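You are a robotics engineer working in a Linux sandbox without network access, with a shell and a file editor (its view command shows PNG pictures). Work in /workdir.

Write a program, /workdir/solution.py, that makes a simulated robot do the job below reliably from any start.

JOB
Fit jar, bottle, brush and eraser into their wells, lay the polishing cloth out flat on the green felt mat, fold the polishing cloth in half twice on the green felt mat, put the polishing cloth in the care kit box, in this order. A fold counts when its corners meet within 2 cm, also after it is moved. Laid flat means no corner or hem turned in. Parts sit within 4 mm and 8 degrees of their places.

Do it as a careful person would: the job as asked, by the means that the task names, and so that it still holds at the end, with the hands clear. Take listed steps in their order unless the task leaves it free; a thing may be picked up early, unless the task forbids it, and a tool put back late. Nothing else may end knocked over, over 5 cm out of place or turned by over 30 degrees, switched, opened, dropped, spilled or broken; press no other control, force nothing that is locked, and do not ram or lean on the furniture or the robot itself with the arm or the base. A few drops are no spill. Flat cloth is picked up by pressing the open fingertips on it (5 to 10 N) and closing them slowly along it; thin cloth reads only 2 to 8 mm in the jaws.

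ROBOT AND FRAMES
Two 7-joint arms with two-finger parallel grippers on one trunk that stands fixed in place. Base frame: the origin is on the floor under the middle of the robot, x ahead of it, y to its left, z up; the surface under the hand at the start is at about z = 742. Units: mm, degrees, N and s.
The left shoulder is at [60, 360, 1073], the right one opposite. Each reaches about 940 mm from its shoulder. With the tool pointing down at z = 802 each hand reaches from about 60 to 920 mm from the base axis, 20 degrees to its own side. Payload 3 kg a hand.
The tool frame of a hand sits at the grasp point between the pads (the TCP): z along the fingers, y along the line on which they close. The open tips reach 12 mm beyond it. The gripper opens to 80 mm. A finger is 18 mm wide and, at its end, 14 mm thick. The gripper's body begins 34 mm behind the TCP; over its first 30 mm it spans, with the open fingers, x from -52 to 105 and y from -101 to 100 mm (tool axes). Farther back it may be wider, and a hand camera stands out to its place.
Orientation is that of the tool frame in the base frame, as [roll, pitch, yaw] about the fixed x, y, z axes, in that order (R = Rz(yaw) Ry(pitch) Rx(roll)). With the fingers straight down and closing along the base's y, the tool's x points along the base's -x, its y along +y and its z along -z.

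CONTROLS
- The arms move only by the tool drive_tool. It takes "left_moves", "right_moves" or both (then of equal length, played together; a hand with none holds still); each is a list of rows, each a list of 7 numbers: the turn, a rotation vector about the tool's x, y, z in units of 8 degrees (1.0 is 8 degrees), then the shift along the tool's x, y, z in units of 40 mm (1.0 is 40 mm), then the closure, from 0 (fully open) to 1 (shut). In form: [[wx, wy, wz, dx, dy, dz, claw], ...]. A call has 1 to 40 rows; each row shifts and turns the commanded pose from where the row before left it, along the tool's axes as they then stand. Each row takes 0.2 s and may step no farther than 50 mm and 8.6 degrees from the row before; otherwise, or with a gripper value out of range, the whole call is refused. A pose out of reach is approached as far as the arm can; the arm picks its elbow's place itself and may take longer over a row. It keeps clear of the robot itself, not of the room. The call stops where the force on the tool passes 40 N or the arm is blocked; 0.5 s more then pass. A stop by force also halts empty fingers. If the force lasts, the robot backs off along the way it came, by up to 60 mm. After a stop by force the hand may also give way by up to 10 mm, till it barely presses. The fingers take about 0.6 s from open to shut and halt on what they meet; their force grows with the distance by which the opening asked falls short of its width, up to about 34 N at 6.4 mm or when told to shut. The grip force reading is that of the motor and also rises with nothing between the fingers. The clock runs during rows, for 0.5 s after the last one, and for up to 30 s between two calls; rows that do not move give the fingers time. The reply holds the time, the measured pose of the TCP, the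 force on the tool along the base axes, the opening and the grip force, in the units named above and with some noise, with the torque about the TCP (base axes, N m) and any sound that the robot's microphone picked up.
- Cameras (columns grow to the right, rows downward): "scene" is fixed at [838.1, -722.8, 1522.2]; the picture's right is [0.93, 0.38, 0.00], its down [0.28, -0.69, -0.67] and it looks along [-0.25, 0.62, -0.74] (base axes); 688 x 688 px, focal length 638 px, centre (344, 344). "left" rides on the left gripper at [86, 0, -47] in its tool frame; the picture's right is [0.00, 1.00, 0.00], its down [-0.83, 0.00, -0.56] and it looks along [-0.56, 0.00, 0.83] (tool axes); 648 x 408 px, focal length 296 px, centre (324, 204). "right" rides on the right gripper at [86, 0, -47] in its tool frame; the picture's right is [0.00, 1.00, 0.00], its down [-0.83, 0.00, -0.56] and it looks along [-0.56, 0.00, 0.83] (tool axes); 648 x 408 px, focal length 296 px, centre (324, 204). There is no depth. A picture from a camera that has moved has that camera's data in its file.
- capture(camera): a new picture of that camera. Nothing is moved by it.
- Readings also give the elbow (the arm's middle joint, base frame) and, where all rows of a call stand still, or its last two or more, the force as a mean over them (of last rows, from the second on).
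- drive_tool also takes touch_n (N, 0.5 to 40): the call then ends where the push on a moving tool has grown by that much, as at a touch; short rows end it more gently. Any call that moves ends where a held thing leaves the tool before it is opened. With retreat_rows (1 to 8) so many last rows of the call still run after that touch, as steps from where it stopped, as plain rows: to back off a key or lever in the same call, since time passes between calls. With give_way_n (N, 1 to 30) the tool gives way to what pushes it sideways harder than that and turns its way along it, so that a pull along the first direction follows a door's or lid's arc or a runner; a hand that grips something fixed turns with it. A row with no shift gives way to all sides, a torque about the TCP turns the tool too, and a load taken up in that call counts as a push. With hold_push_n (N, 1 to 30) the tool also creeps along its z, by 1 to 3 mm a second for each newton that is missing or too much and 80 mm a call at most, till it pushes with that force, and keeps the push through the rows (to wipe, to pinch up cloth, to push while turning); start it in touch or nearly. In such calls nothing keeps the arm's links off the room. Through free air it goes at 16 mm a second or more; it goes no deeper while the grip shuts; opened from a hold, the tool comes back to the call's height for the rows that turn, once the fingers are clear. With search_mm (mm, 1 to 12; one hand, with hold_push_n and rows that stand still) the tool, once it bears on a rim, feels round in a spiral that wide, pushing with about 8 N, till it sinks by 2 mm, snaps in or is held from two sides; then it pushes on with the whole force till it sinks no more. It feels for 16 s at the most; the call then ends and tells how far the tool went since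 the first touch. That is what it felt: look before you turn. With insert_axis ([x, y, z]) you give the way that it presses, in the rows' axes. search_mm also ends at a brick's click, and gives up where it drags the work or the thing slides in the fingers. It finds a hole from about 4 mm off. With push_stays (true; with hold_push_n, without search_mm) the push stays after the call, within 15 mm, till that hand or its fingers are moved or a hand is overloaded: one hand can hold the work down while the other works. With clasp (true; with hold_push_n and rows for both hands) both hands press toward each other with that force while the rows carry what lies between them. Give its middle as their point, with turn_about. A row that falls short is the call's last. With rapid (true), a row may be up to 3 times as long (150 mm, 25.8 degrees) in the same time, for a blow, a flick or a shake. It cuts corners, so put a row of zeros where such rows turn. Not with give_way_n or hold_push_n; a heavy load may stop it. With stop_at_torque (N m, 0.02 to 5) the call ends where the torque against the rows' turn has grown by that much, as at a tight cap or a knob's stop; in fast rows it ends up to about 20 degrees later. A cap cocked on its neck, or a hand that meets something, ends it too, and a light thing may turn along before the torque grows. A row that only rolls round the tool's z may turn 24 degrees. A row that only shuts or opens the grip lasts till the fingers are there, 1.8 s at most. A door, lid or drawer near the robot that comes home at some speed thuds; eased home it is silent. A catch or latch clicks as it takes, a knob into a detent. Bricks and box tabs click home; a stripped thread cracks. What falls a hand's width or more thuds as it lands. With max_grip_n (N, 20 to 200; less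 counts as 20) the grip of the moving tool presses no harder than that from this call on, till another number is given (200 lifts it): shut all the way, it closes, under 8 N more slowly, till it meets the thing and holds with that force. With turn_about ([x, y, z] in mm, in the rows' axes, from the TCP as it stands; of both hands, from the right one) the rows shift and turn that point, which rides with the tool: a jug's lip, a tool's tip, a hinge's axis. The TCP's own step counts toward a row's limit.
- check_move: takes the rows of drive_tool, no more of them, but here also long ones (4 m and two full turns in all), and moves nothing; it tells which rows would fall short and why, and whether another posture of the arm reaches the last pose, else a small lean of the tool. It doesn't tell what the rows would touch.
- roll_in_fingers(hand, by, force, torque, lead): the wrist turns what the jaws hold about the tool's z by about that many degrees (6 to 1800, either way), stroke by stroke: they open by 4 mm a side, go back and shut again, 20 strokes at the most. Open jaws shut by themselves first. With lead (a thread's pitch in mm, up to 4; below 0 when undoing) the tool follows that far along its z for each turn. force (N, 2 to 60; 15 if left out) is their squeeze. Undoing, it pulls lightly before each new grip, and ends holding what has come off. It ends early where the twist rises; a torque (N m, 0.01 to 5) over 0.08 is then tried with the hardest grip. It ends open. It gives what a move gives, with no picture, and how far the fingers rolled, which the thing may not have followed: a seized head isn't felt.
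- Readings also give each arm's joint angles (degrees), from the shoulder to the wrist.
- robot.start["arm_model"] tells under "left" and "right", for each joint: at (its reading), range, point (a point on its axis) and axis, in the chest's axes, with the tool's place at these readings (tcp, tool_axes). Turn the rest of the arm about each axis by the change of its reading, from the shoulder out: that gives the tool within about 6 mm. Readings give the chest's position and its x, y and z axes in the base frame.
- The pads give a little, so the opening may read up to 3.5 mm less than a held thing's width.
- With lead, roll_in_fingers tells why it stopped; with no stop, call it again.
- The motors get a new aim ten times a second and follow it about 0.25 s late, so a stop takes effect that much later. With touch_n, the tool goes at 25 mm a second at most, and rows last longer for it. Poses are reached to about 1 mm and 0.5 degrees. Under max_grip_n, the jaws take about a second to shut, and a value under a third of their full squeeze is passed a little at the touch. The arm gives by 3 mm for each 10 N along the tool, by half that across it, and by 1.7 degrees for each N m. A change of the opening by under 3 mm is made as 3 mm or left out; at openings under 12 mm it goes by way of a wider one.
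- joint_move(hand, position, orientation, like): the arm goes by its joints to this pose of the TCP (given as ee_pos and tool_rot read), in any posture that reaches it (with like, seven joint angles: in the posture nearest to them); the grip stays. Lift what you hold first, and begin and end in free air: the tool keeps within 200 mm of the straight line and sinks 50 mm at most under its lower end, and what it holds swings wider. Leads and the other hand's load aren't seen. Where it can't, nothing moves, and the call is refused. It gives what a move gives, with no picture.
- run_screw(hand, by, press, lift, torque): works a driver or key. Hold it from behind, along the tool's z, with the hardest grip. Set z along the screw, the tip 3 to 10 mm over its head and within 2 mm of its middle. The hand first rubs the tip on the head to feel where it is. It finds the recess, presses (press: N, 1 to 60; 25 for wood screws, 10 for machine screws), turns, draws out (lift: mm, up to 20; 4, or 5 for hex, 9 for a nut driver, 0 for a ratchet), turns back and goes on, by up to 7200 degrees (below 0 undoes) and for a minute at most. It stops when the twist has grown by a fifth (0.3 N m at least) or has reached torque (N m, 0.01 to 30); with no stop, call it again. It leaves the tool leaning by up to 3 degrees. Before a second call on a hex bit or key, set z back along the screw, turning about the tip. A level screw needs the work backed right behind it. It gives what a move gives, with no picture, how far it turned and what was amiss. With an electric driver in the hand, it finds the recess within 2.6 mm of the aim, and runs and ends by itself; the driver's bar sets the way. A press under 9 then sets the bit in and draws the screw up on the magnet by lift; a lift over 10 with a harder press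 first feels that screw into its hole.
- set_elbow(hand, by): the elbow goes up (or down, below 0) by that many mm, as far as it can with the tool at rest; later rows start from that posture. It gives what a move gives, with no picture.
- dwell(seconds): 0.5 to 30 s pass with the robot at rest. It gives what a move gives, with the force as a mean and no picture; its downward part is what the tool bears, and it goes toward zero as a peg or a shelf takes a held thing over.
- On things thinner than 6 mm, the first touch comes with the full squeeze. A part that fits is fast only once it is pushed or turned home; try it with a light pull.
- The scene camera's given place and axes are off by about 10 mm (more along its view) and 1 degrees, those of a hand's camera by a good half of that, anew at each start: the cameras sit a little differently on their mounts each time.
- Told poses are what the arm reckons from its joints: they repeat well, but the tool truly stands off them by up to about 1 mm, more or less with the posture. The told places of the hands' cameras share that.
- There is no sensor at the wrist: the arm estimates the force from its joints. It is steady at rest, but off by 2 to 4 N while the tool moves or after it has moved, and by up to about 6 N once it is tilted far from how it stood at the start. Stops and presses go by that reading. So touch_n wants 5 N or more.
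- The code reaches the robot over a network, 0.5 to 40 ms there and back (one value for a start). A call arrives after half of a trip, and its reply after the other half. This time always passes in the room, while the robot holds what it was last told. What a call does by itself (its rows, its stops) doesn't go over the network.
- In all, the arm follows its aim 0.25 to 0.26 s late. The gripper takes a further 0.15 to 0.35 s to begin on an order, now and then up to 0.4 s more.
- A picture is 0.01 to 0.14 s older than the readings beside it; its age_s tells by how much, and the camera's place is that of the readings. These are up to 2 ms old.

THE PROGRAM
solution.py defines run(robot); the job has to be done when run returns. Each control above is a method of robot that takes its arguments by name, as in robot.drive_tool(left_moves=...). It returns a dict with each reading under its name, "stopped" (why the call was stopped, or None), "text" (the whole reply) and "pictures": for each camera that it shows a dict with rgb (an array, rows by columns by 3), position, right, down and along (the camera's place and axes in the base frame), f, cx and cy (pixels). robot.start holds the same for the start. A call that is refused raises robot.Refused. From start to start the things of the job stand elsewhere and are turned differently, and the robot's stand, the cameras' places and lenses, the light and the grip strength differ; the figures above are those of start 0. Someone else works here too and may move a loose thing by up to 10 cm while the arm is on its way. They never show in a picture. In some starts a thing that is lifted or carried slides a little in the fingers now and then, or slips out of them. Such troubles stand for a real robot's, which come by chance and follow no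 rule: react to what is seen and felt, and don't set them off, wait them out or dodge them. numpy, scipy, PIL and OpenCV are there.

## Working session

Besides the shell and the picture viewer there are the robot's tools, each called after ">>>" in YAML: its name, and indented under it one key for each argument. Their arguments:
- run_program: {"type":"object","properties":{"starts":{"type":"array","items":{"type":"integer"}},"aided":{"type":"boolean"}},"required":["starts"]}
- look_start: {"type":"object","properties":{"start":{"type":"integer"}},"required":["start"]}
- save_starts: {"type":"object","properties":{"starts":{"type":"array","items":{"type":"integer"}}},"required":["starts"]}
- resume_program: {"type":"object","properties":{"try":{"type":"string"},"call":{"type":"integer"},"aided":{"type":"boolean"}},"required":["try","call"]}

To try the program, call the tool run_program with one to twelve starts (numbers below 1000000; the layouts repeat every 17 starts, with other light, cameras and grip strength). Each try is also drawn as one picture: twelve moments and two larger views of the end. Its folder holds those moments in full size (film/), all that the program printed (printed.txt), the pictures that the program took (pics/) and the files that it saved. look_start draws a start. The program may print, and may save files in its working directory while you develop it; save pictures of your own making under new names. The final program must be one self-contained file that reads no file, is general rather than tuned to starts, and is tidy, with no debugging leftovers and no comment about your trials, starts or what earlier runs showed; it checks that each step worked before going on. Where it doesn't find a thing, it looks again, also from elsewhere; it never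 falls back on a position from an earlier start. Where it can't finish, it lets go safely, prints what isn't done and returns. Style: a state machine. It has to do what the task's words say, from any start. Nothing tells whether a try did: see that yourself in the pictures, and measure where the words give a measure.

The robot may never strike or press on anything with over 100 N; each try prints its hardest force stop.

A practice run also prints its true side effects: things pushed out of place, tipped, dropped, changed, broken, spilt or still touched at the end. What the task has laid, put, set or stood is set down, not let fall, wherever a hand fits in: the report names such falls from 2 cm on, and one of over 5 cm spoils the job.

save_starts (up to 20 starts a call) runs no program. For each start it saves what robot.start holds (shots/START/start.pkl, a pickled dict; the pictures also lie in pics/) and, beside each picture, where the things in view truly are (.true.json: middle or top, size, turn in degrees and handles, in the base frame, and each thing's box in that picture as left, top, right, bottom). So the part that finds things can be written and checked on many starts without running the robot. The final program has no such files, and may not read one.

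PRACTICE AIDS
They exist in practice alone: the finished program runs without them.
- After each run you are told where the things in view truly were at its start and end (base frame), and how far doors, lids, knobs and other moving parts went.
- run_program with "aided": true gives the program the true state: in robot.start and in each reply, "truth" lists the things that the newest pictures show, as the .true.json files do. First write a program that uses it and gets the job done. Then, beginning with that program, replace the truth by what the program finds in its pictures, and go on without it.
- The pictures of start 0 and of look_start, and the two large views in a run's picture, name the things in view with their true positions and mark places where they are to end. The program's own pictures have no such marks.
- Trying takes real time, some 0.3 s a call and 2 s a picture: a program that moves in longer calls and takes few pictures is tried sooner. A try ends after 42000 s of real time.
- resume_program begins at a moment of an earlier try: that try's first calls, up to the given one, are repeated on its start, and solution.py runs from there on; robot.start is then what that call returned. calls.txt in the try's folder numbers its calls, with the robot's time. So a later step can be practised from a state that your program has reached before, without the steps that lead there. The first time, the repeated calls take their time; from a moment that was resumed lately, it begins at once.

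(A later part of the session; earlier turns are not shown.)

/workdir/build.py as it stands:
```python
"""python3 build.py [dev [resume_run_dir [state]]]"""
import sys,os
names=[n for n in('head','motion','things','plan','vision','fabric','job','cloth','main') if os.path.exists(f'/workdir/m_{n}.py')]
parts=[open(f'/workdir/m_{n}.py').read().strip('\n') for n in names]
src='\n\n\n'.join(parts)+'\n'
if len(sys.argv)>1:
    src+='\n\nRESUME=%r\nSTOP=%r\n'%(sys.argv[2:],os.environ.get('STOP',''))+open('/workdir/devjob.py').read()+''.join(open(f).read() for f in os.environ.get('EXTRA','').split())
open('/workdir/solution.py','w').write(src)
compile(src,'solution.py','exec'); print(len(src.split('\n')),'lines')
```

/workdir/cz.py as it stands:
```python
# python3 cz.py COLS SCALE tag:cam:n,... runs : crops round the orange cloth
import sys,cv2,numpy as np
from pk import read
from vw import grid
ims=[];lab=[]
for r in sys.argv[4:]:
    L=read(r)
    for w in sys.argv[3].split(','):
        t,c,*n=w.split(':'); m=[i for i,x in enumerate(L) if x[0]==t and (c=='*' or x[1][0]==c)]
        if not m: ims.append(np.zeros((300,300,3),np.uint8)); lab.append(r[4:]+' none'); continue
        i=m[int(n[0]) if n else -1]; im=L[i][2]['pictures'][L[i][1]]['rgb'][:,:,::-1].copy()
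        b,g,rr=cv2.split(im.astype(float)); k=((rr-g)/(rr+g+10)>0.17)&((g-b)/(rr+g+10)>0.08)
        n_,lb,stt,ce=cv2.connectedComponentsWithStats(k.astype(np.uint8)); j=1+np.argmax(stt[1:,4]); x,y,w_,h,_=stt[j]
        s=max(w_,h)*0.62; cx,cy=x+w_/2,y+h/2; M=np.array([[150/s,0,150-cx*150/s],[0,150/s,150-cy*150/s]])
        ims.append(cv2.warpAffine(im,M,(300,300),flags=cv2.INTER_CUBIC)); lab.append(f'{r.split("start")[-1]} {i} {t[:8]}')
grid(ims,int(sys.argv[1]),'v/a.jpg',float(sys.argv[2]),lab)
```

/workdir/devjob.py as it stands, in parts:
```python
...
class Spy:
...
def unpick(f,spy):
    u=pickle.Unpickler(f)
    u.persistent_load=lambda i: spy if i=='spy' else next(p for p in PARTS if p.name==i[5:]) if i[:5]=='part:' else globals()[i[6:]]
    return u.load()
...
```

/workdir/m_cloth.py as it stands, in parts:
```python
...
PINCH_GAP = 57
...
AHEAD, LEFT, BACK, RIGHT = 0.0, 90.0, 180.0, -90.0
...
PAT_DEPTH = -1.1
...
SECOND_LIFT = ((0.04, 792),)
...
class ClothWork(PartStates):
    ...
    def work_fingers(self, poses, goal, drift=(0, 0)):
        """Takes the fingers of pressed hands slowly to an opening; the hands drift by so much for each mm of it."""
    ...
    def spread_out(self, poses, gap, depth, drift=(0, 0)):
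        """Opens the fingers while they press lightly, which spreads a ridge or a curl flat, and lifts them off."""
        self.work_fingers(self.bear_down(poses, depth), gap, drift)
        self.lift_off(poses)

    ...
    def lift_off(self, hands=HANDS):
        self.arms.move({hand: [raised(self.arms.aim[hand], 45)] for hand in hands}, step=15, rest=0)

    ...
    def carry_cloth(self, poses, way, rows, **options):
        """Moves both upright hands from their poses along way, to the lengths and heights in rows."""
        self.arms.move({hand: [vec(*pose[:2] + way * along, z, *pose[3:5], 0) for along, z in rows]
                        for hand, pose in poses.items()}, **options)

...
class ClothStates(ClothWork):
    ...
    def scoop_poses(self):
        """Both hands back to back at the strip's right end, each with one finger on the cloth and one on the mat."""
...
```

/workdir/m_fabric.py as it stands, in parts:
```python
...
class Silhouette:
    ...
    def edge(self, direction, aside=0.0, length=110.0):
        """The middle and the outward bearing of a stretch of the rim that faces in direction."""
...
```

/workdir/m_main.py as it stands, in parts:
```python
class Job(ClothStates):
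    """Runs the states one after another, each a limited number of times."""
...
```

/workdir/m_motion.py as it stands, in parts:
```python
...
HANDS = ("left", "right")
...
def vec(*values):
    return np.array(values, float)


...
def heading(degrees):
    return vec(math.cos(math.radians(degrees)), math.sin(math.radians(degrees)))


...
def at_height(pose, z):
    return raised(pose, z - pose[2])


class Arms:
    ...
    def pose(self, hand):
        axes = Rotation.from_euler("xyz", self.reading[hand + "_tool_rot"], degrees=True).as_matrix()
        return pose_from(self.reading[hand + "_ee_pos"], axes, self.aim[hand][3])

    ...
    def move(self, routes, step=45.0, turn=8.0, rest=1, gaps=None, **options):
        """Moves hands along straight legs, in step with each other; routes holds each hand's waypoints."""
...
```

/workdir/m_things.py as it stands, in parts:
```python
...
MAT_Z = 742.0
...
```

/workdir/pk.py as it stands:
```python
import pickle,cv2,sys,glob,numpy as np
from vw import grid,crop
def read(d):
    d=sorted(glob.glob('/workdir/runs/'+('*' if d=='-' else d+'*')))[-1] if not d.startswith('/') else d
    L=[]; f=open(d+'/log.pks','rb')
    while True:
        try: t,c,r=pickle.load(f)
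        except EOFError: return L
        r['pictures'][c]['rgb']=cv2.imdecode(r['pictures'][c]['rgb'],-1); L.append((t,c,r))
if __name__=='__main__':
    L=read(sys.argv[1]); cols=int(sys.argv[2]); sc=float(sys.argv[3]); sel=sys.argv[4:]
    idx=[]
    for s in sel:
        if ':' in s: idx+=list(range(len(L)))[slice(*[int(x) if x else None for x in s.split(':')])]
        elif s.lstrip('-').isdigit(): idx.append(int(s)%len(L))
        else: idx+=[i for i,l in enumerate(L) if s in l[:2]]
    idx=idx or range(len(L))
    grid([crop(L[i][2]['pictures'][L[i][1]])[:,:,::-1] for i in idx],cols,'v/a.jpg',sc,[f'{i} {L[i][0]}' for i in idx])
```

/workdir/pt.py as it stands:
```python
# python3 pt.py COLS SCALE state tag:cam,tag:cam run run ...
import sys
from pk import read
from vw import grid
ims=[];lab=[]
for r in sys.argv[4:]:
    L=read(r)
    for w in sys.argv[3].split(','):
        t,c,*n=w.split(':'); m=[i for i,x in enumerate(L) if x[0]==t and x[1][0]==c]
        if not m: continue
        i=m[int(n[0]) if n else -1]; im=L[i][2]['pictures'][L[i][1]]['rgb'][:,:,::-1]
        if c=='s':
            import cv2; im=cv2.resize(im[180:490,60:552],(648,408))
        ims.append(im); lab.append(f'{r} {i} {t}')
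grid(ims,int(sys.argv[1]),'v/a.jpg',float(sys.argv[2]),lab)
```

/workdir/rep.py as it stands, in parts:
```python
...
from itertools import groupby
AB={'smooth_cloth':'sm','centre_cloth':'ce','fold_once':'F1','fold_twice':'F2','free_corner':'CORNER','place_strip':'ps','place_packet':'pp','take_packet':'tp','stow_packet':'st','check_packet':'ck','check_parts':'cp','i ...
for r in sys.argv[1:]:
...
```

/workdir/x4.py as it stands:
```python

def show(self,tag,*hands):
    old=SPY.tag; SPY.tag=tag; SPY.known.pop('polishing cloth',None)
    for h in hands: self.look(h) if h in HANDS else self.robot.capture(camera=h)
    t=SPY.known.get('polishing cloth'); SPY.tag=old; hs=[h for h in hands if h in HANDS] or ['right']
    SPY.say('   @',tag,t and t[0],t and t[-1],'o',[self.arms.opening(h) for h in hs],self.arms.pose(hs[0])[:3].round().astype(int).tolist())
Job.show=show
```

View /workdir/v/a.jpg

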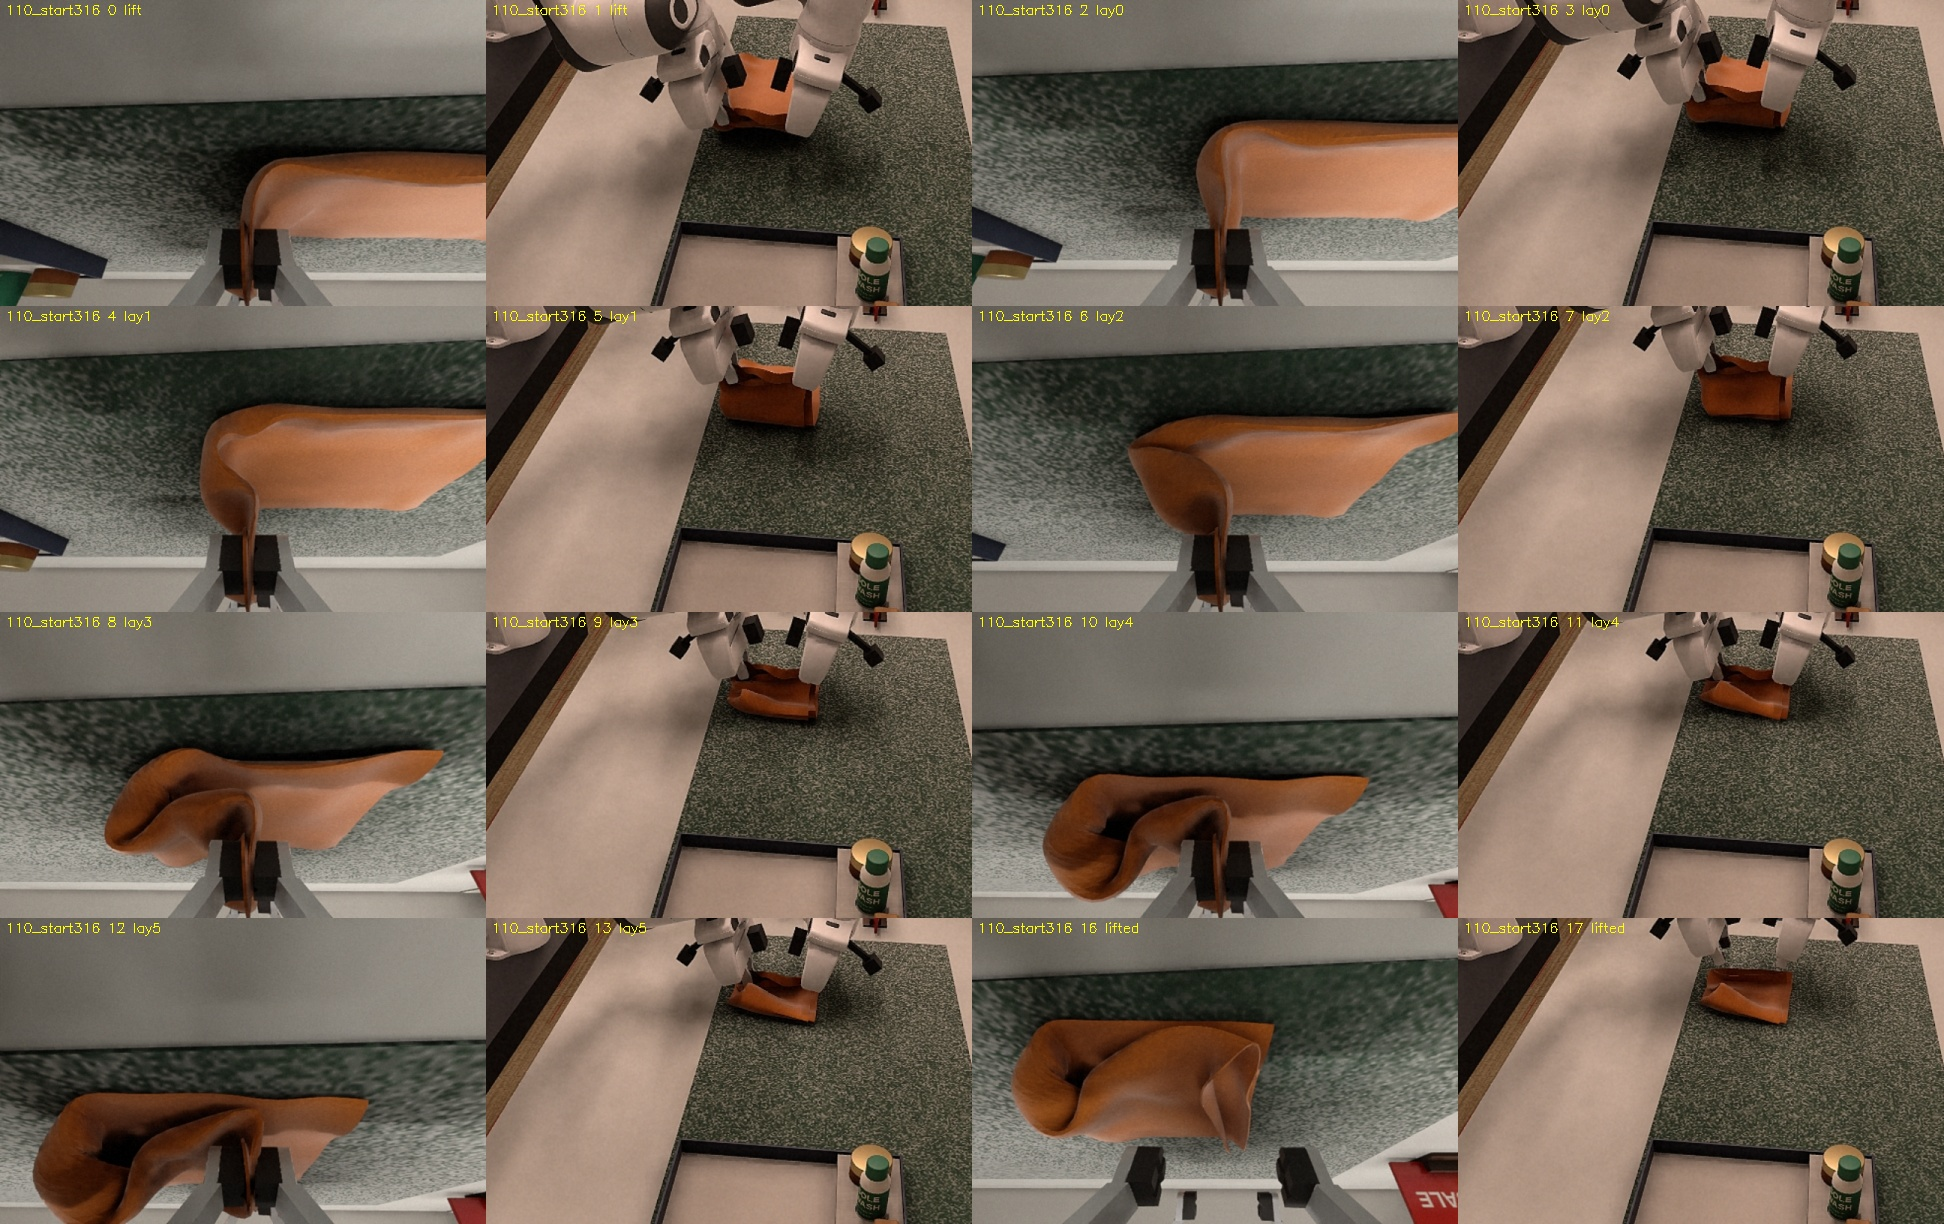

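```bash
cd /workdir; cat > xlib.py <<'E'

START=int(os.getcwd().split('start')[-1].split('/')[0])
def next_variant():
    import fcntl
    with open('/workdir/counts/%d'%START,'a+') as f:
        fcntl.flock(f,fcntl.LOCK_EX); f.seek(0); n=len(f.read()); f.write('x')
    return n
def restore(robot,state,src='109',n=-1):
    global SPY
    SPY=spy=Spy(robot); job=Job(spy)
    f=sorted(glob.glob('/workdir/runs/%s_start%d/snap_*_%s.pkl'%(src,START,state)),key=lambda f:float(f.split('snap_')[1].split('_')[0]))[n]
    job.__dict__.update(unpick(open(f,'rb'),spy)[1]); return job
E
cat > x16.py <<'E'
PATHS=[((0.19,812),(0.38,842),(0.5,852),(0.65,846),(0.81,820),(0.93,790),(1,766)),
       ((0.19,820),(0.38,852),(0.5,862),(0.65,858),(0.81,834),(0.93,800),(1,766)),
       ((0.19,812),(0.38,834),(0.5,840),(0.65,834),(0.81,810),(0.93,784),(1,766))]
def run(robot):
    self=restore(robot,'fold_twice'); V=next_variant(); print('variant',V)
    cloth, arms, poses = self.cloth, self.arms, self.scoop_poses()
    inward = heading(cloth.yaw + LEFT)
    held = {hand: pose + vec(*inward * (PINCH_GAP - 12) / 2, 0, 0, 0, 0) for hand, pose in poses.items()}
    way = inward * ((cloth.edge(cloth.yaw + LEFT)[0] - (held["left"] + held["right"])[:2] / 2) @ inward - 43)
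    arms.gap=dict.fromkeys(HANDS,0); arms.reading=robot.start
    along,z=SECOND_LIFT[0]
    arms.aim={hand: vec(*pose[:2] + way * along, z, *pose[3:5], 0) for hand,pose in held.items()}
    S=lambda t: self.show(t,'right')
    P=PATHS[V]
    self.carry_cloth(held, way, P[:3], step=18,rest=0); S('a')
    self.carry_cloth(held, way, P[3:5], step=18,rest=0); S('b')
    self.carry_cloth(held, way, P[5:], step=18); S('c')
    self.work_fingers(dict(arms.aim), 50, -inward / 2)
    self.lift_off(); S('lifted')
    pats = {hand: pose * (1, 1, 1, 1, 1, 0) + vec(*way - 25 * inward, 0, 0, 0, 0) for hand, pose in held.items()}
    arms.move({hand: [at_height(pose, MAT_Z + 60)] for hand, pose in pats.items()}, step=25, gaps=dict.fromkeys(HANDS, 6))
    self.spread_out(pats, 60, PAT_DEPTH, -inward / 2); S('after')
E
rm -rf counts; mkdir counts; EXTRA="x4.py xlib.py x16.py" python3 build.py dev
```

```text
1979 lines
```

>>> resume_program:
  try: "109_start316"
  call: 180
  aided: true

```text
start 316: the program ran to its end; ended at 259 s after 15 calls; force stops 0; side effects: none; picture: runs/111_start316/film.png
truly, at the start (base frame, mm): shoe cream jar middle [737.0, -102.0, 763.0], turned 55.0 degrees; sole wash bottle middle [649.0, -152.0, 788.0], turned -33.0 degrees; polish brush middle [583.0, -143.0, 760.0], turned -86.0 degrees; suede eraser middle [587.0, -61.0, 758.0], turned -165.0 degrees; polishing cloth middle [727.0, 243.0, 753.0], its own corners [[623.0, 332.0, 744.0], [550.0, 220.0, 743.0], [834.0, 187.0, 743.0], [899.0, 280.0, 749.0]], 39% lying open; green felt mat top [710.0, -15.0, 742.0], turned 90.0 degrees; care kit box top [616.0, -320.0, 746.0], turned -90.0 degrees; care kit box middle [655.0, -320.0, 755.0], turned -90.0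 degrees; number one cube middle [580.0, 540.0, 754.0], turned -96.0 degrees; harbour style block middle [642.0, 545.0, 754.0], turned -87.0 degrees; sale header middle [780.0, 560.0, 781.0], turned -90.0 degrees
truly, at the end (base frame, mm): shoe cream jar middle [757.0, -253.0, 771.0], turned 55.0 degrees; sole wash bottle middle [758.0, -312.0, 796.0], turned -33.0 degrees; polish brush middle [773.0, -377.0, 768.0], turned -90.0 degrees; suede eraser middle [736.0, -378.0, 766.0], turned 90.0 degrees; polishing cloth middle [600.0, 202.0, 747.0], its own corners [[670.0, 264.0, 743.0], [667.0, 267.0, 755.0], [675.0, 281.0, 746.0], [677.0, 271.0, 744.0]], 28% lying open; green felt mat top [710.0, -15.0, 742.0], turned 90.0 degrees; care kit box top [617.0, -320.0, 746.0], turned -90.0 degrees; number one cube middle [580.0, 540.0, 754.0], turned -96.0 degrees; harbour style block middle [642.0, 545.0, 754.0], turned -87.0 degrees; sale header middle [780.0, 560.0, 781.0], turned -90.0 degrees; header rack middle [780.0, 560.0, 750.0], turned -90.0 degrees; dune style block middle [580.0, 630.0, 754.0], turned -90.0 degrees
variant 0
```

>>> resume_program:
  try: "109_start316"
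  call: 180
  aided: true

```text
start 316: the program ran to its end; ended at 262 s after 15 calls; force stops 0; side effects: none; picture: runs/112_start316/film.png
truly, at the start (base frame, mm): shoe cream jar middle [737.0, -102.0, 763.0], turned 55.0 degrees; sole wash bottle middle [649.0, -152.0, 788.0], turned -33.0 degrees; polish brush middle [583.0, -143.0, 760.0], turned -86.0 degrees; suede eraser middle [587.0, -61.0, 758.0], turned -165.0 degrees; polishing cloth middle [727.0, 243.0, 753.0], its own corners [[623.0, 332.0, 744.0], [550.0, 220.0, 743.0], [834.0, 187.0, 743.0], [899.0, 280.0, 749.0]], 39% lying open; green felt mat top [710.0, -15.0, 742.0], turned 90.0 degrees; care kit box top [616.0, -320.0, 746.0], turned -90.0 degrees; care kit box middle [655.0, -320.0, 755.0], turned -90.0 degrees; number one cube middle [580.0, 540.0, 754.0], turned -96.0 degrees; harbour style block middle [642.0, 545.0, 754.0], turned -87.0 degrees; sale header middle [780.0, 560.0, 781.0], turned -90.0 degrees
truly, at the end (base frame, mm): shoe cream jar middle [757.0, -253.0, 771.0], turned 55.0 degrees; sole wash bottle middle [758.0, -312.0, 796.0], turned -33.0 degrees; polish brush middle [773.0, -377.0, 768.0], turned -90.0 degrees; suede eraser middle [736.0, -378.0, 766.0], turned 90.0 degrees; polishing cloth middle [598.0, 202.0, 747.0], its own corners [[669.0, 262.0, 743.0], [664.0, 268.0, 756.0], [671.0, 281.0, 746.0], [677.0, 269.0, 744.0]], 27% lying open; green felt mat top [710.0, -15.0, 742.0], turned 90.0 degrees; care kit box top [617.0, -320.0, 746.0], turned -90.0 degrees; number one cube middle [580.0, 540.0, 754.0], turned -96.0 degrees; harbour style block middle [642.0, 545.0, 754.0], turned -87.0 degrees; sale header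 middle [780.0, 560.0, 781.0], turned -90.0 degrees; header rack middle [780.0, 560.0, 750.0], turned -90.0 degrees; dune style block middle [580.0, 630.0, 754.0], turned -90.0 degrees
variant 1
```

>>> resume_program:
  try: "109_start316"
  call: 180
  aided: true

```text
start 316: the program ran to its end; ended at 259 s after 15 calls; force stops 0; side effects: none; picture: runs/113_start316/film.png
truly, at the start (base frame, mm): shoe cream jar middle [737.0, -102.0, 763.0], turned 55.0 degrees; sole wash bottle middle [649.0, -152.0, 788.0], turned -33.0 degrees; polish brush middle [583.0, -143.0, 760.0], turned -86.0 degrees; suede eraser middle [587.0, -61.0, 758.0], turned -165.0 degrees; polishing cloth middle [727.0, 243.0, 753.0], its own corners [[623.0, 332.0, 744.0], [550.0, 220.0, 743.0], [834.0, 187.0, 743.0], [899.0, 280.0, 749.0]], 39% lying open; green felt mat top [710.0, -15.0, 742.0], turned 90.0 degrees; care kit box top [616.0, -320.0, 746.0], turned -90.0 degrees; care kit box middle [655.0, -320.0, 755.0], turned -90.0 degrees; number one cube middle [580.0, 540.0, 754.0], turned -96.0 degrees; harbour style block middle [642.0, 545.0, 754.0], turned -87.0 degrees; sale header middle [780.0, 560.0, 781.0], turned -90.0 degrees
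truly, at the end (base frame, mm): shoe cream jar middle [757.0, -253.0, 771.0], turned 55.0 degrees; sole wash bottle middle [758.0, -312.0, 796.0], turned -33.0 degrees; polish brush middle [773.0, -377.0, 768.0], turned -90.0 degrees; suede eraser middle [736.0, -378.0, 766.0], turned 90.0 degrees; polishing cloth middle [601.0, 202.0, 747.0], its own corners [[669.0, 264.0, 743.0], [666.0, 270.0, 753.0], [675.0, 278.0, 746.0], [676.0, 272.0, 744.0]], 28% lying open; green felt mat top [710.0, -15.0, 742.0], turned 90.0 degrees; care kit box top [617.0, -320.0, 746.0], turned -90.0 degrees; number one cube middle [580.0, 540.0, 754.0], turned -96.0 degrees; harbour style block middle [642.0, 545.0, 754.0], turned -87.0 degrees; sale header middle [780.0, 560.0, 781.0], turned -90.0 degrees; header rack middle [780.0, 560.0, 750.0], turned -90.0 degrees; dune style block middle [580.0, 630.0, 754.0], turned -90.0 degrees
variant 2
```

```bash
cd /workdir; for r in 111 112 113; do cat runs/${r}_*/printed.txt; grep "@" runs/${r}_*/trace.txt | cut -c1-200; done; python3 pt.py 5 0.6 a:r,b:r,c:r,lifted:r,after:r 111 112 113
```

```text
variant 0
   @ a [[670, 250, 743], [663, 106, 837], [669, 104, 841], [677, 257, 744]] 863.0 o [3.4] [542, 106, 851]
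   @ b [[670, 250, 743], [665, 176, 804], [672, 174, 809], [677, 257, 744]] 831.0 o [3.4] [546, 176, 820]
   @ c [[671, 249, 743], [667, 219, 751], [674, 216, 755], [678, 255, 745]] 780.0 o [4.2] [548, 220, 770]
   @ lifted [[671, 249, 743], [666, 245, 764], [676, 262, 758], [678, 256, 744]] 774.0 o [50.4] [549, 239, 811]
   @ after [[670, 264, 743], [667, 267, 755], [675, 281, 746], [677, 271, 744]] 768.0 o [59.6] [548, 220, 804]
variant 1
   @ a [[670, 250, 743], [663, 106, 847], [669, 103, 851], [677, 257, 744]] 873.0 o [3.4] [542, 106, 861]
   @ b [[670, 250, 743], [665, 175, 819], [672, 173, 824], [677, 257, 744]] 846.0 o [3.4] [546, 175, 834]
   @ c [[672, 246, 743], [668, 218, 752], [674, 216, 756], [679, 252, 745]] 781.0 o [4.0] [548, 221, 771]
   @ lifted [[671, 247, 743], [666, 246, 763], [676, 262, 757], [679, 254, 744]] 774.0 o [50.2] [549, 241, 810]
   @ after [[669, 262, 743], [664, 268, 756], [671, 281, 746], [677, 269, 744]] 773.0 o [60.3] [548, 222, 804]
variant 2
   @ a [[670, 250, 743], [663, 106, 825], [669, 104, 830], [677, 257, 744]] 851.0 o [3.4] [542, 106, 839]
   @ b [[670, 250, 743], [666, 176, 795], [673, 174, 800], [677, 257, 744]] 821.0 o [3.4] [546, 176, 810]
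   @ c [[670, 251, 743], [668, 219, 751], [674, 217, 755], [677, 258, 744]] 779.0 o [4.2] [548, 220, 769]
   @ lifted [[669, 251, 743], [663, 253, 761], [676, 265, 748], [677, 259, 744]] 779.0 o [50.4] [549, 240, 810]
   @ after [[669, 264, 743], [666, 270, 753], [675, 278, 746], [676, 272, 744]] 770.0 o [60.1] [547, 221, 804]
```

View /workdir/v/a.jpg

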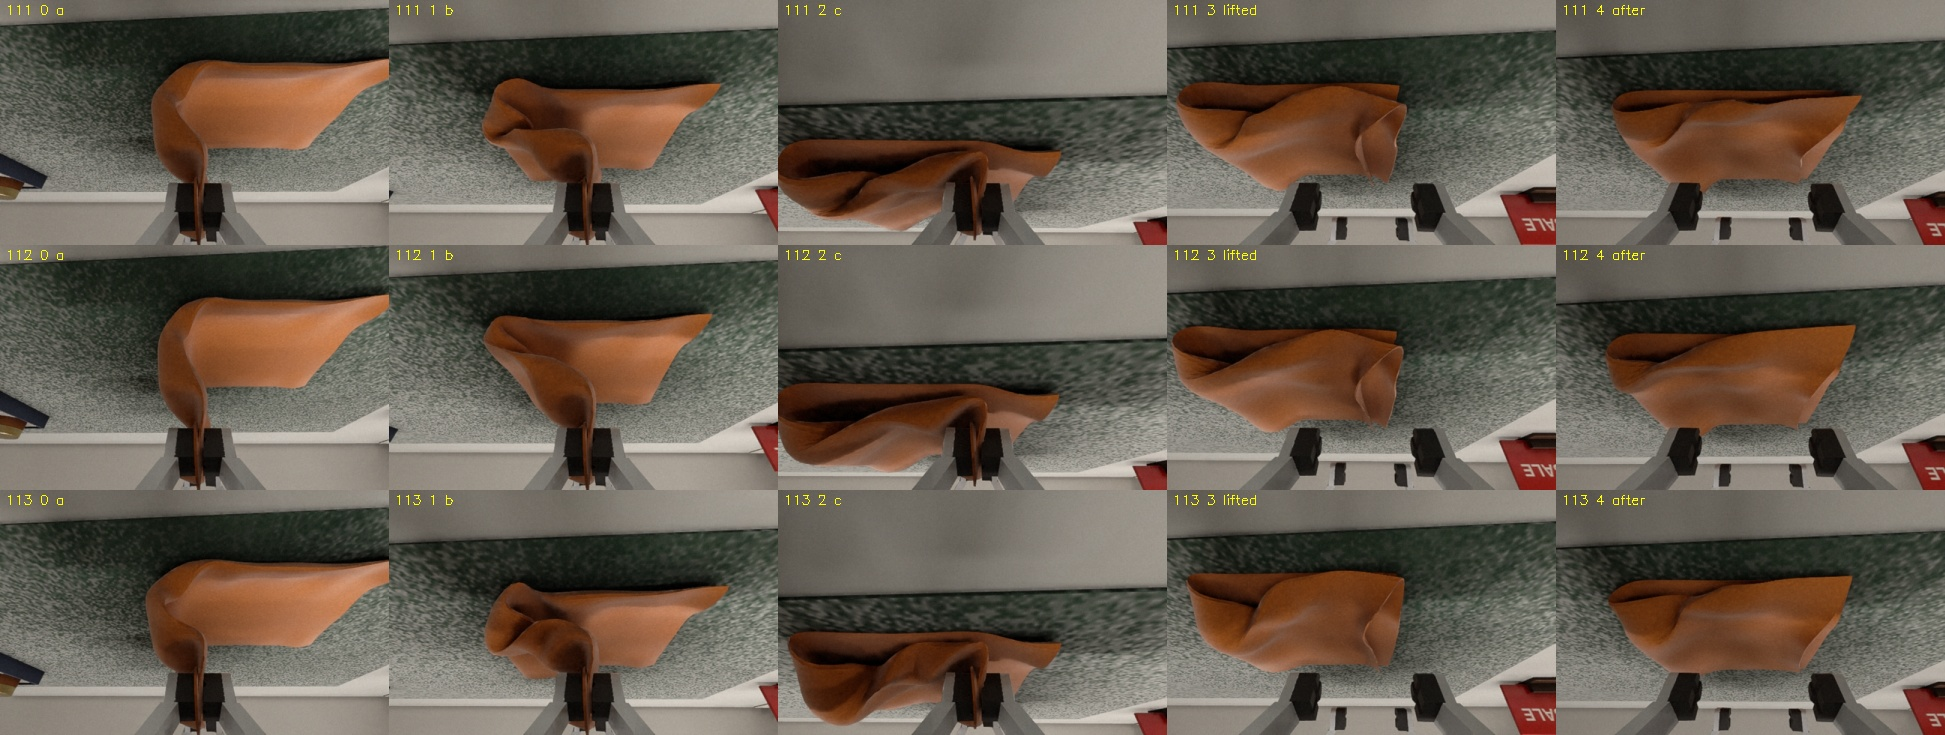

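```bash
cd /workdir; sed -n '/== fold_once/,/== fold_twice/p' runs/109_start320/trace.txt | cut -c1-290 | grep -v "care kit"; echo; sed -n '/== fold_once/,/== place_strip/p' runs/109_start321/trace.txt | cut -c1-290 | grep -v "care kit"; python3 cz.py 5 1.2 'study_cloth:*:-1,place_strip:*:0,place_strip:*:1,place_strip:*:2,place_strip:*:-1' 109_start320 109_start321
```

```text
== fold_once  (after call 165)
#166 t=213.5 real 1 n=1   | l [653.3, 79.4, 1029.2] [-179.9, -20.2, 167.4] F[-2.6, 2.0, -2.7] o79.9 g0 | r [429.3, -438.6, 999.1] [179.8, -0.1, 179.8] F[-0.2, 3.0, -1.2] o79.7 g0
#167 t=216.7 real 2 n=13   | l [668.9, 209.6, 890.2] [180.0, -0.1, 87.7] F[-0.3, -0.2, -1.9] o57.1 g0 | r [657.1, -102.4, 889.6] [-179.8, -0.2, -92.1] F[-1.0, -0.2, 0.1] o58.8 g0
#168 pic 40 left fold_once
#169 pic 41 right fold_once
#170 t=218.6 real 1 n=6   | l [669.1, 209.3, 787.6] [180.0, -0.1, 87.7] F[-0.7, 0.9, -2.7] o57.1 g0 | r [660.5, -22.9, 786.6] [-179.8, -0.2, -92.2] F[0.8, 1.0, 0.8] o58.8 g0
#171 t=219.6 real 1 n=2   | l [669.0, 209.2, 760.3] [180.0, -0.1, 87.7] F[-0.6, -0.5, -1.6] o57.1 g0 | r [660.7, -22.9, 759.2] [-179.8, -0.2, -92.2] F[-1.3, 0.2, 0.7] o58.8 g0
#172 t=221.4 real 4 n=4   | l [669.5, 208.9, 755.9] [180.0, -0.1, 87.7] F[-2.4, 0.6, 4.0] o57.1 g0 | r [661.1, -22.6, 755.6] [-179.9, -0.2, -92.2] F[-3.2, -1.6, 8.0] o56.2 g1
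#173 t=226.1 real 12 n=7 {'max_grip_n': 200}  | l [669.7, 208.9, 755.9] [179.8, -0.2, 87.5] F[-0.6, -0.6, 2.8] o21.4 g1 | r [660.7, -22.1, 755.6] [-179.8, -0.2, -92.3] F[-2.1, -0.2, 8.2] o21.6 g3
#174 t=227.2 real 3 n=3   | l [669.5, 209.3, 758.4] [179.9, -0.1, 87.5] F[0.3, 0.8, -2.4] o21.1 g0 | r [661.0, -22.9, 757.9] [-179.8, -0.2, -92.3] F[-0.7, 0.0, -0.6] o21.1 g0
#175 t=229.1 real 5 n=1 {'max_grip_n': 20}  | l [669.6, 209.2, 758.4] [179.9, -0.1, 87.5] F[0.4, 0.0, -2.3] o2.4 g21 | r [660.8, -22.4, 758.3] [-179.8, 0.0, -92.2] F[-1.1, 0.3, 1.9] o2.4 g41
#176 t=231.6 real 8 n=10   | l [718.8, 206.8, 900.7] [179.9, -0.1, 87.5] F[-0.9, 0.9, -3.5] o2.4 g21 | r [710.2, -24.3, 899.6] [-179.8, -0.1, -92.2] F[-2.5, 0.6, 0.1] o2.4 g21
#177 t=235.5 real 12 n=17   | l [539.3, 214.1, 764.0] [179.8, -0.1, 87.5] F[-1.4, 0.1, -0.5] o2.4 g21 | r [531.5, -17.8, 764.3] [-179.6, 0.0, -92.3] F[0.1, 0.4, 6.0] o2.9 g23
#178 t=238.0 real 7 n=1   | l [539.5, 214.1, 764.2] [179.9, -0.1, 87.5] F[-1.0, 1.1, -1.2] o24.5 g0 | r [531.8, -17.9, 766.4] [-179.5, 0.1, -92.3] F[-1.1, 0.7, 0.0] o23.5 g0
#179 t=239.2 real 3 n=3   | l [539.3, 214.2, 808.6] [179.9, -0.1, 87.6] F[0.7, 0.7, -2.1] o24.5 g0 | r [530.8, -18.0, 807.9] [-179.9, -0.3, -92.4] F[0.9, 1.2, 0.3] o23.5 g0
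#180 t=240.3 real 1 n=3   | l [538.8, 214.4, 890.2] [179.9, -0.1, 87.5] F[-1.2, 0.8, -3.8] o24.5 g0 | r [526.9, -98.1, 889.0] [-179.9, -0.2, -92.3] F[0.2, 2.0, -0.9] o23.5 g0
   cpu 0.2
== place_strip  (after call 180)
#181 t=241.0 real 0 n=1   | r [527.2, -97.6, 889.4] [-179.9, -0.3, -92.3] F[-0.2, 1.7, -0.3] o23.5 g0
#182 t=243.9 real 2 n=12   | r [430.9, -441.1, 999.5] [179.6, 0.2, -179.9] F[-2.2, 3.2, 0.4] o79.7 g0
#183 t=244.7 real 0 n=1   | l [539.0, 214.0, 890.3] [179.9, -0.1, 87.5] F[0.2, 0.9, -2.2] o24.5 g0
#184 t=247.6 real 2 n=12   | l [584.7, 87.5, 1029.7] [179.7, -20.2, 166.1] F[-1.0, 1.4, -1.6] o79.9 g0
#185 pic 42 left place_strip
     truth polishing cloth [[667, 243, 743], [624, -33, 743], [637, -70, 743], [672, 235, 745]] 0.49 776.0
   > cloth share 0.505 yaw -1.7 [591.  94.] [[522, 248], [517, -55], [637, -71], [675, 234]] [303, 121, 307, 154, 339, 329] TRUE ([279, 39, 307, 10, 314, 272], (0.49, 776.0))
   cpu 0.1
== fold_twice  (after call 185)

== fold_once  (after call 222)
#223 t=305.6 real 0 n=1   | l [662.5, 126.8, 1029.9] [-179.7, -20.0, 169.3] F[-1.0, -1.0, 0.3] o80.0 g0 | r [431.7, -440.3, 1000.5] [-179.8, -0.1, -179.6] F[-0.7, -1.6, 0.5] o79.7 g0
#224 t=308.9 real 2 n=13   | l [664.8, 222.1, 890.5] [179.7, -0.1, 89.3] F[-2.5, -0.4, 0.2] o56.9 g0 | r [659.8, -91.8, 890.7] [179.9, 0.3, -90.9] F[-0.5, -0.6, 0.3] o56.7 g0
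#225 pic 59 left fold_once
#226 pic 60 right fold_once
#227 t=311.0 real 1 n=6   | l [665.2, 221.9, 787.1] [179.7, -0.1, 89.4] F[-0.7, 1.1, 1.5] o56.9 g0 | r [661.9, -11.8, 787.9] [179.9, 0.3, -91.0] F[-0.7, -1.1, 0.6] o56.7 g0
#228 t=312.0 real 1 n=2   | l [664.9, 222.2, 759.9] [179.7, -0.1, 89.3] F[-1.3, 0.0, 1.3] o56.9 g0 | r [661.7, -12.1, 760.8] [179.9, 0.3, -91.0] F[-0.5, 1.1, 1.4] o56.7 g0
#229 t=313.3 real 3 n=4   | l [665.1, 222.5, 755.7] [179.9, -0.2, 89.3] F[-3.4, 1.2, 9.9] o57.2 g1 | r [661.9, -12.1, 755.8] [-180.0, 0.2, -91.0] F[-2.1, 0.1, 6.6] o56.7 g0
#230 t=316.5 real 7 n=7 {'max_grip_n': 200}  | l [666.0, 222.1, 755.7] [-180.0, -0.3, 89.1] F[-3.5, 0.9, 9.6] o21.1 g1 | r [661.9, -11.2, 755.7] [-179.9, 0.4, -90.8] F[-0.3, 0.7, 6.4] o20.2 g1
#231 t=318.1 real 4 n=3   | l [665.7, 222.5, 758.0] [-179.9, -0.2, 89.0] F[-1.6, 0.3, -0.1] o20.8 g0 | r [661.5, -11.6, 759.1] [-180.0, 0.1, -91.2] F[0.6, 0.7, -0.5] o21.1 g0
#232 t=320.4 real 5 n=1 {'max_grip_n': 20}  | l [665.7, 222.4, 758.0] [-179.9, -0.2, 89.0] F[-1.6, 0.2, -0.1] o2.3 g18 | r [661.5, -11.6, 759.3] [179.9, 0.1, -91.2] F[0.6, 0.8, -0.3] o2.3 g18
#233 t=322.9 real 6 n=10   | l [715.0, 221.1, 900.4] [-179.9, -0.2, 89.0] F[-2.8, 1.0, -0.1] o2.3 g18 | r [711.3, -13.0, 900.7] [179.9, 0.1, -91.2] F[-0.2, 0.8, 0.2] o2.3 g18
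#234 t=326.9 real 11 n=17   | l [535.0, 224.1, 763.5] [-180.0, -0.2, 89.0] F[-0.3, 1.7, 1.5] o2.3 g18 | r [531.0, -9.4, 764.1] [179.9, 0.1, -91.2] F[-1.2, 0.9, 0.7] o2.3 g18
#235 t=328.0 real 3 n=1   | l [535.0, 224.2, 763.0] [-180.0, -0.2, 89.0] F[-0.6, 1.7, 1.2] o24.4 g0 | r [531.0, -9.4, 764.3] [-180.0, 0.1, -91.2] F[-1.2, 0.7, 0.4] o24.4 g0
#236 t=329.1 real 2 n=3   | l [535.0, 224.3, 808.3] [-180.0, -0.2, 89.0] F[0.7, 1.2, -0.4] o24.4 g0 | r [531.4, -9.3, 808.5] [-180.0, 0.1, -91.2] F[-0.2, 0.7, 0.6] o24.4 g0
#237 t=330.3 real 1 n=3   | l [534.8, 223.8, 889.4] [-179.9, -0.1, 89.0] F[-0.2, 0.9, -0.7] o24.4 g0 | r [529.5, -90.0, 890.5] [-180.0, 0.2, -91.2] F[-0.4, 0.7, -0.6] o24.4 g0
   cpu 0.2
== place_strip  (after call 237)Traceback (most recent call last):
  File "/workdir/cz.py", line 11, in <module>
    i=m[int(n[0]) if n else -1]; im=L[i][2]['pictures'][L[i][1]]['rgb'][:,:,::-1].copy()
      ~^^^^^^^^^^^^^^^^^^^^^^^^
IndexError: list index out of range
```

View /workdir/v/a.jpg

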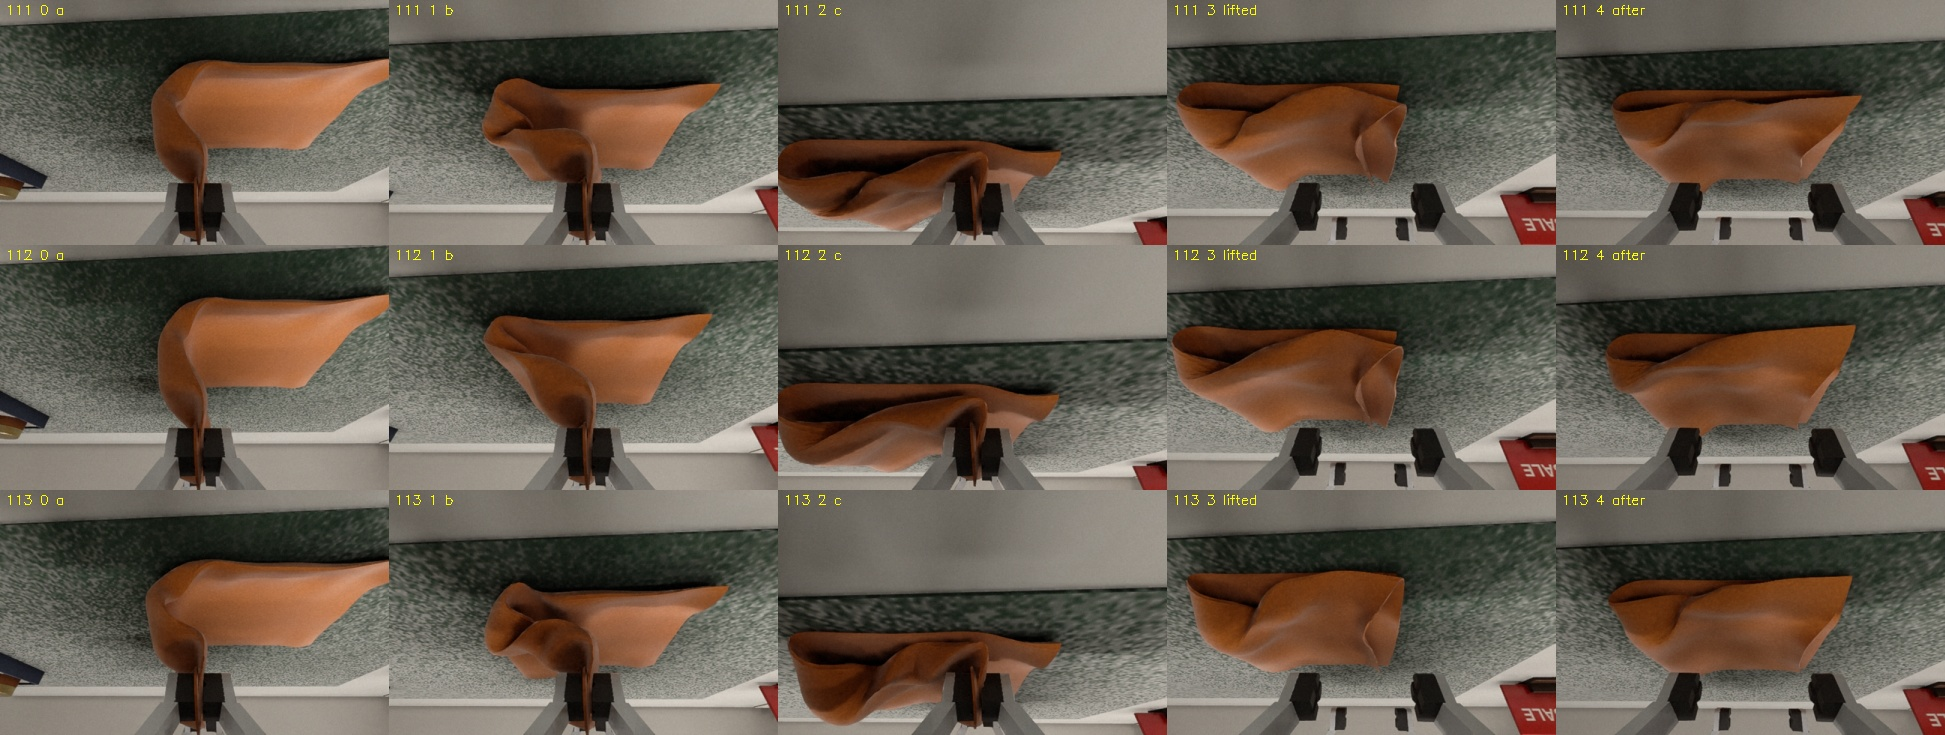

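```bash
cd /workdir; sed -i 's/if not m: ims/if not m or (n and int(n[0])>=len(m)): ims/' cz.py; python3 cz.py 5 1.25 'study_cloth:*:-1,fold_once:l:0,fold_once:r:0,place_strip:*:0,place_strip:*:1,fold_twice:l:0,fold_twice:r:0,place_strip:*:2,place_strip:*:4,place_strip:*:-1' 109_start320; grep -B1 "cloth share" runs/109_start320/trace.txt | cut -c1-200 | head -24
```

```text
     truth care kit box [655, -420, 755]
   > cloth share 0.403 yaw 2.6 [692. 145.] [[585, 225], [525, 79], [845, 96], [868, 194]] [158, 320, 101, 285, 290, 362] TRUE ([133, 289, 115, 279, 256, 356], (0.39, 774.0))
--
     truth care kit box [655, -420, 755]
   > cloth share 0.748 yaw -9.9 [ 670. -144.] [[556, -7], [501, -246], [816, -246], [844, -58]] [245, 315, 190, 292, 353, 391] TRUE ([204, 286, 177, 291, 314, 374], (0.73, 766.0))
--
     truth care kit box [655, -420, 755]
   > cloth share 1.015 yaw -7.7 [681.  92.] [[549, 254], [510, -44], [809, -70], [844, 235]] [301, 300, 307, 296, 415, 435] TRUE ([299, 300, 307, 294, 414, 434], (1.0, 758.0))
--
     truth care kit box [655, -420, 755]
   > cloth share 1.017 yaw 0.0 [668.  91.] [[520, 242], [508, -55], [810, -59], [820, 245]] [297, 302, 304, 300, 418, 433] TRUE ([297, 302, 306, 301, 419, 434], (0.99, 753.0))
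--
     truth care kit box [655, -420, 755]
   > cloth share 0.505 yaw -1.7 [591.  94.] [[522, 248], [517, -55], [637, -71], [675, 234]] [303, 121, 307, 154, 339, 329] TRUE ([279, 39, 307, 10, 314, 272], (0.49, 776.0))
--
     truth care kit box [655, -420, 755]
   > cloth share 0.488 yaw -2.7 [594.  98.] [[525, 248], [515, -39], [648, -53], [669, 240]] [287, 134, 294, 144, 325, 319] TRUE ([272, 24, 281, 14, 291, 262], (0.48, 767.0))
--
     truth care kit box [655, -420, 755]
   > cloth share 0.485 yaw -2.2 [596.  98.] [[524, 246], [540, -56], [655, -54], [669, 239]] [302, 115, 293, 145, 327, 322] TRUE ([266, 33, 280, 15, 291, 256], (0.46, 774.0))
--
     truth care kit box [655, -420, 755]
   > cloth share 0.490 yaw -3.8 [596.  95.] [[527, 246], [554, -68], [653, -51], [669, 239]] [315, 100, 290, 142, 323, 328] TRUE ([275, 18, 272, 18, 286, 262], (0.47, 779.0))
--
```

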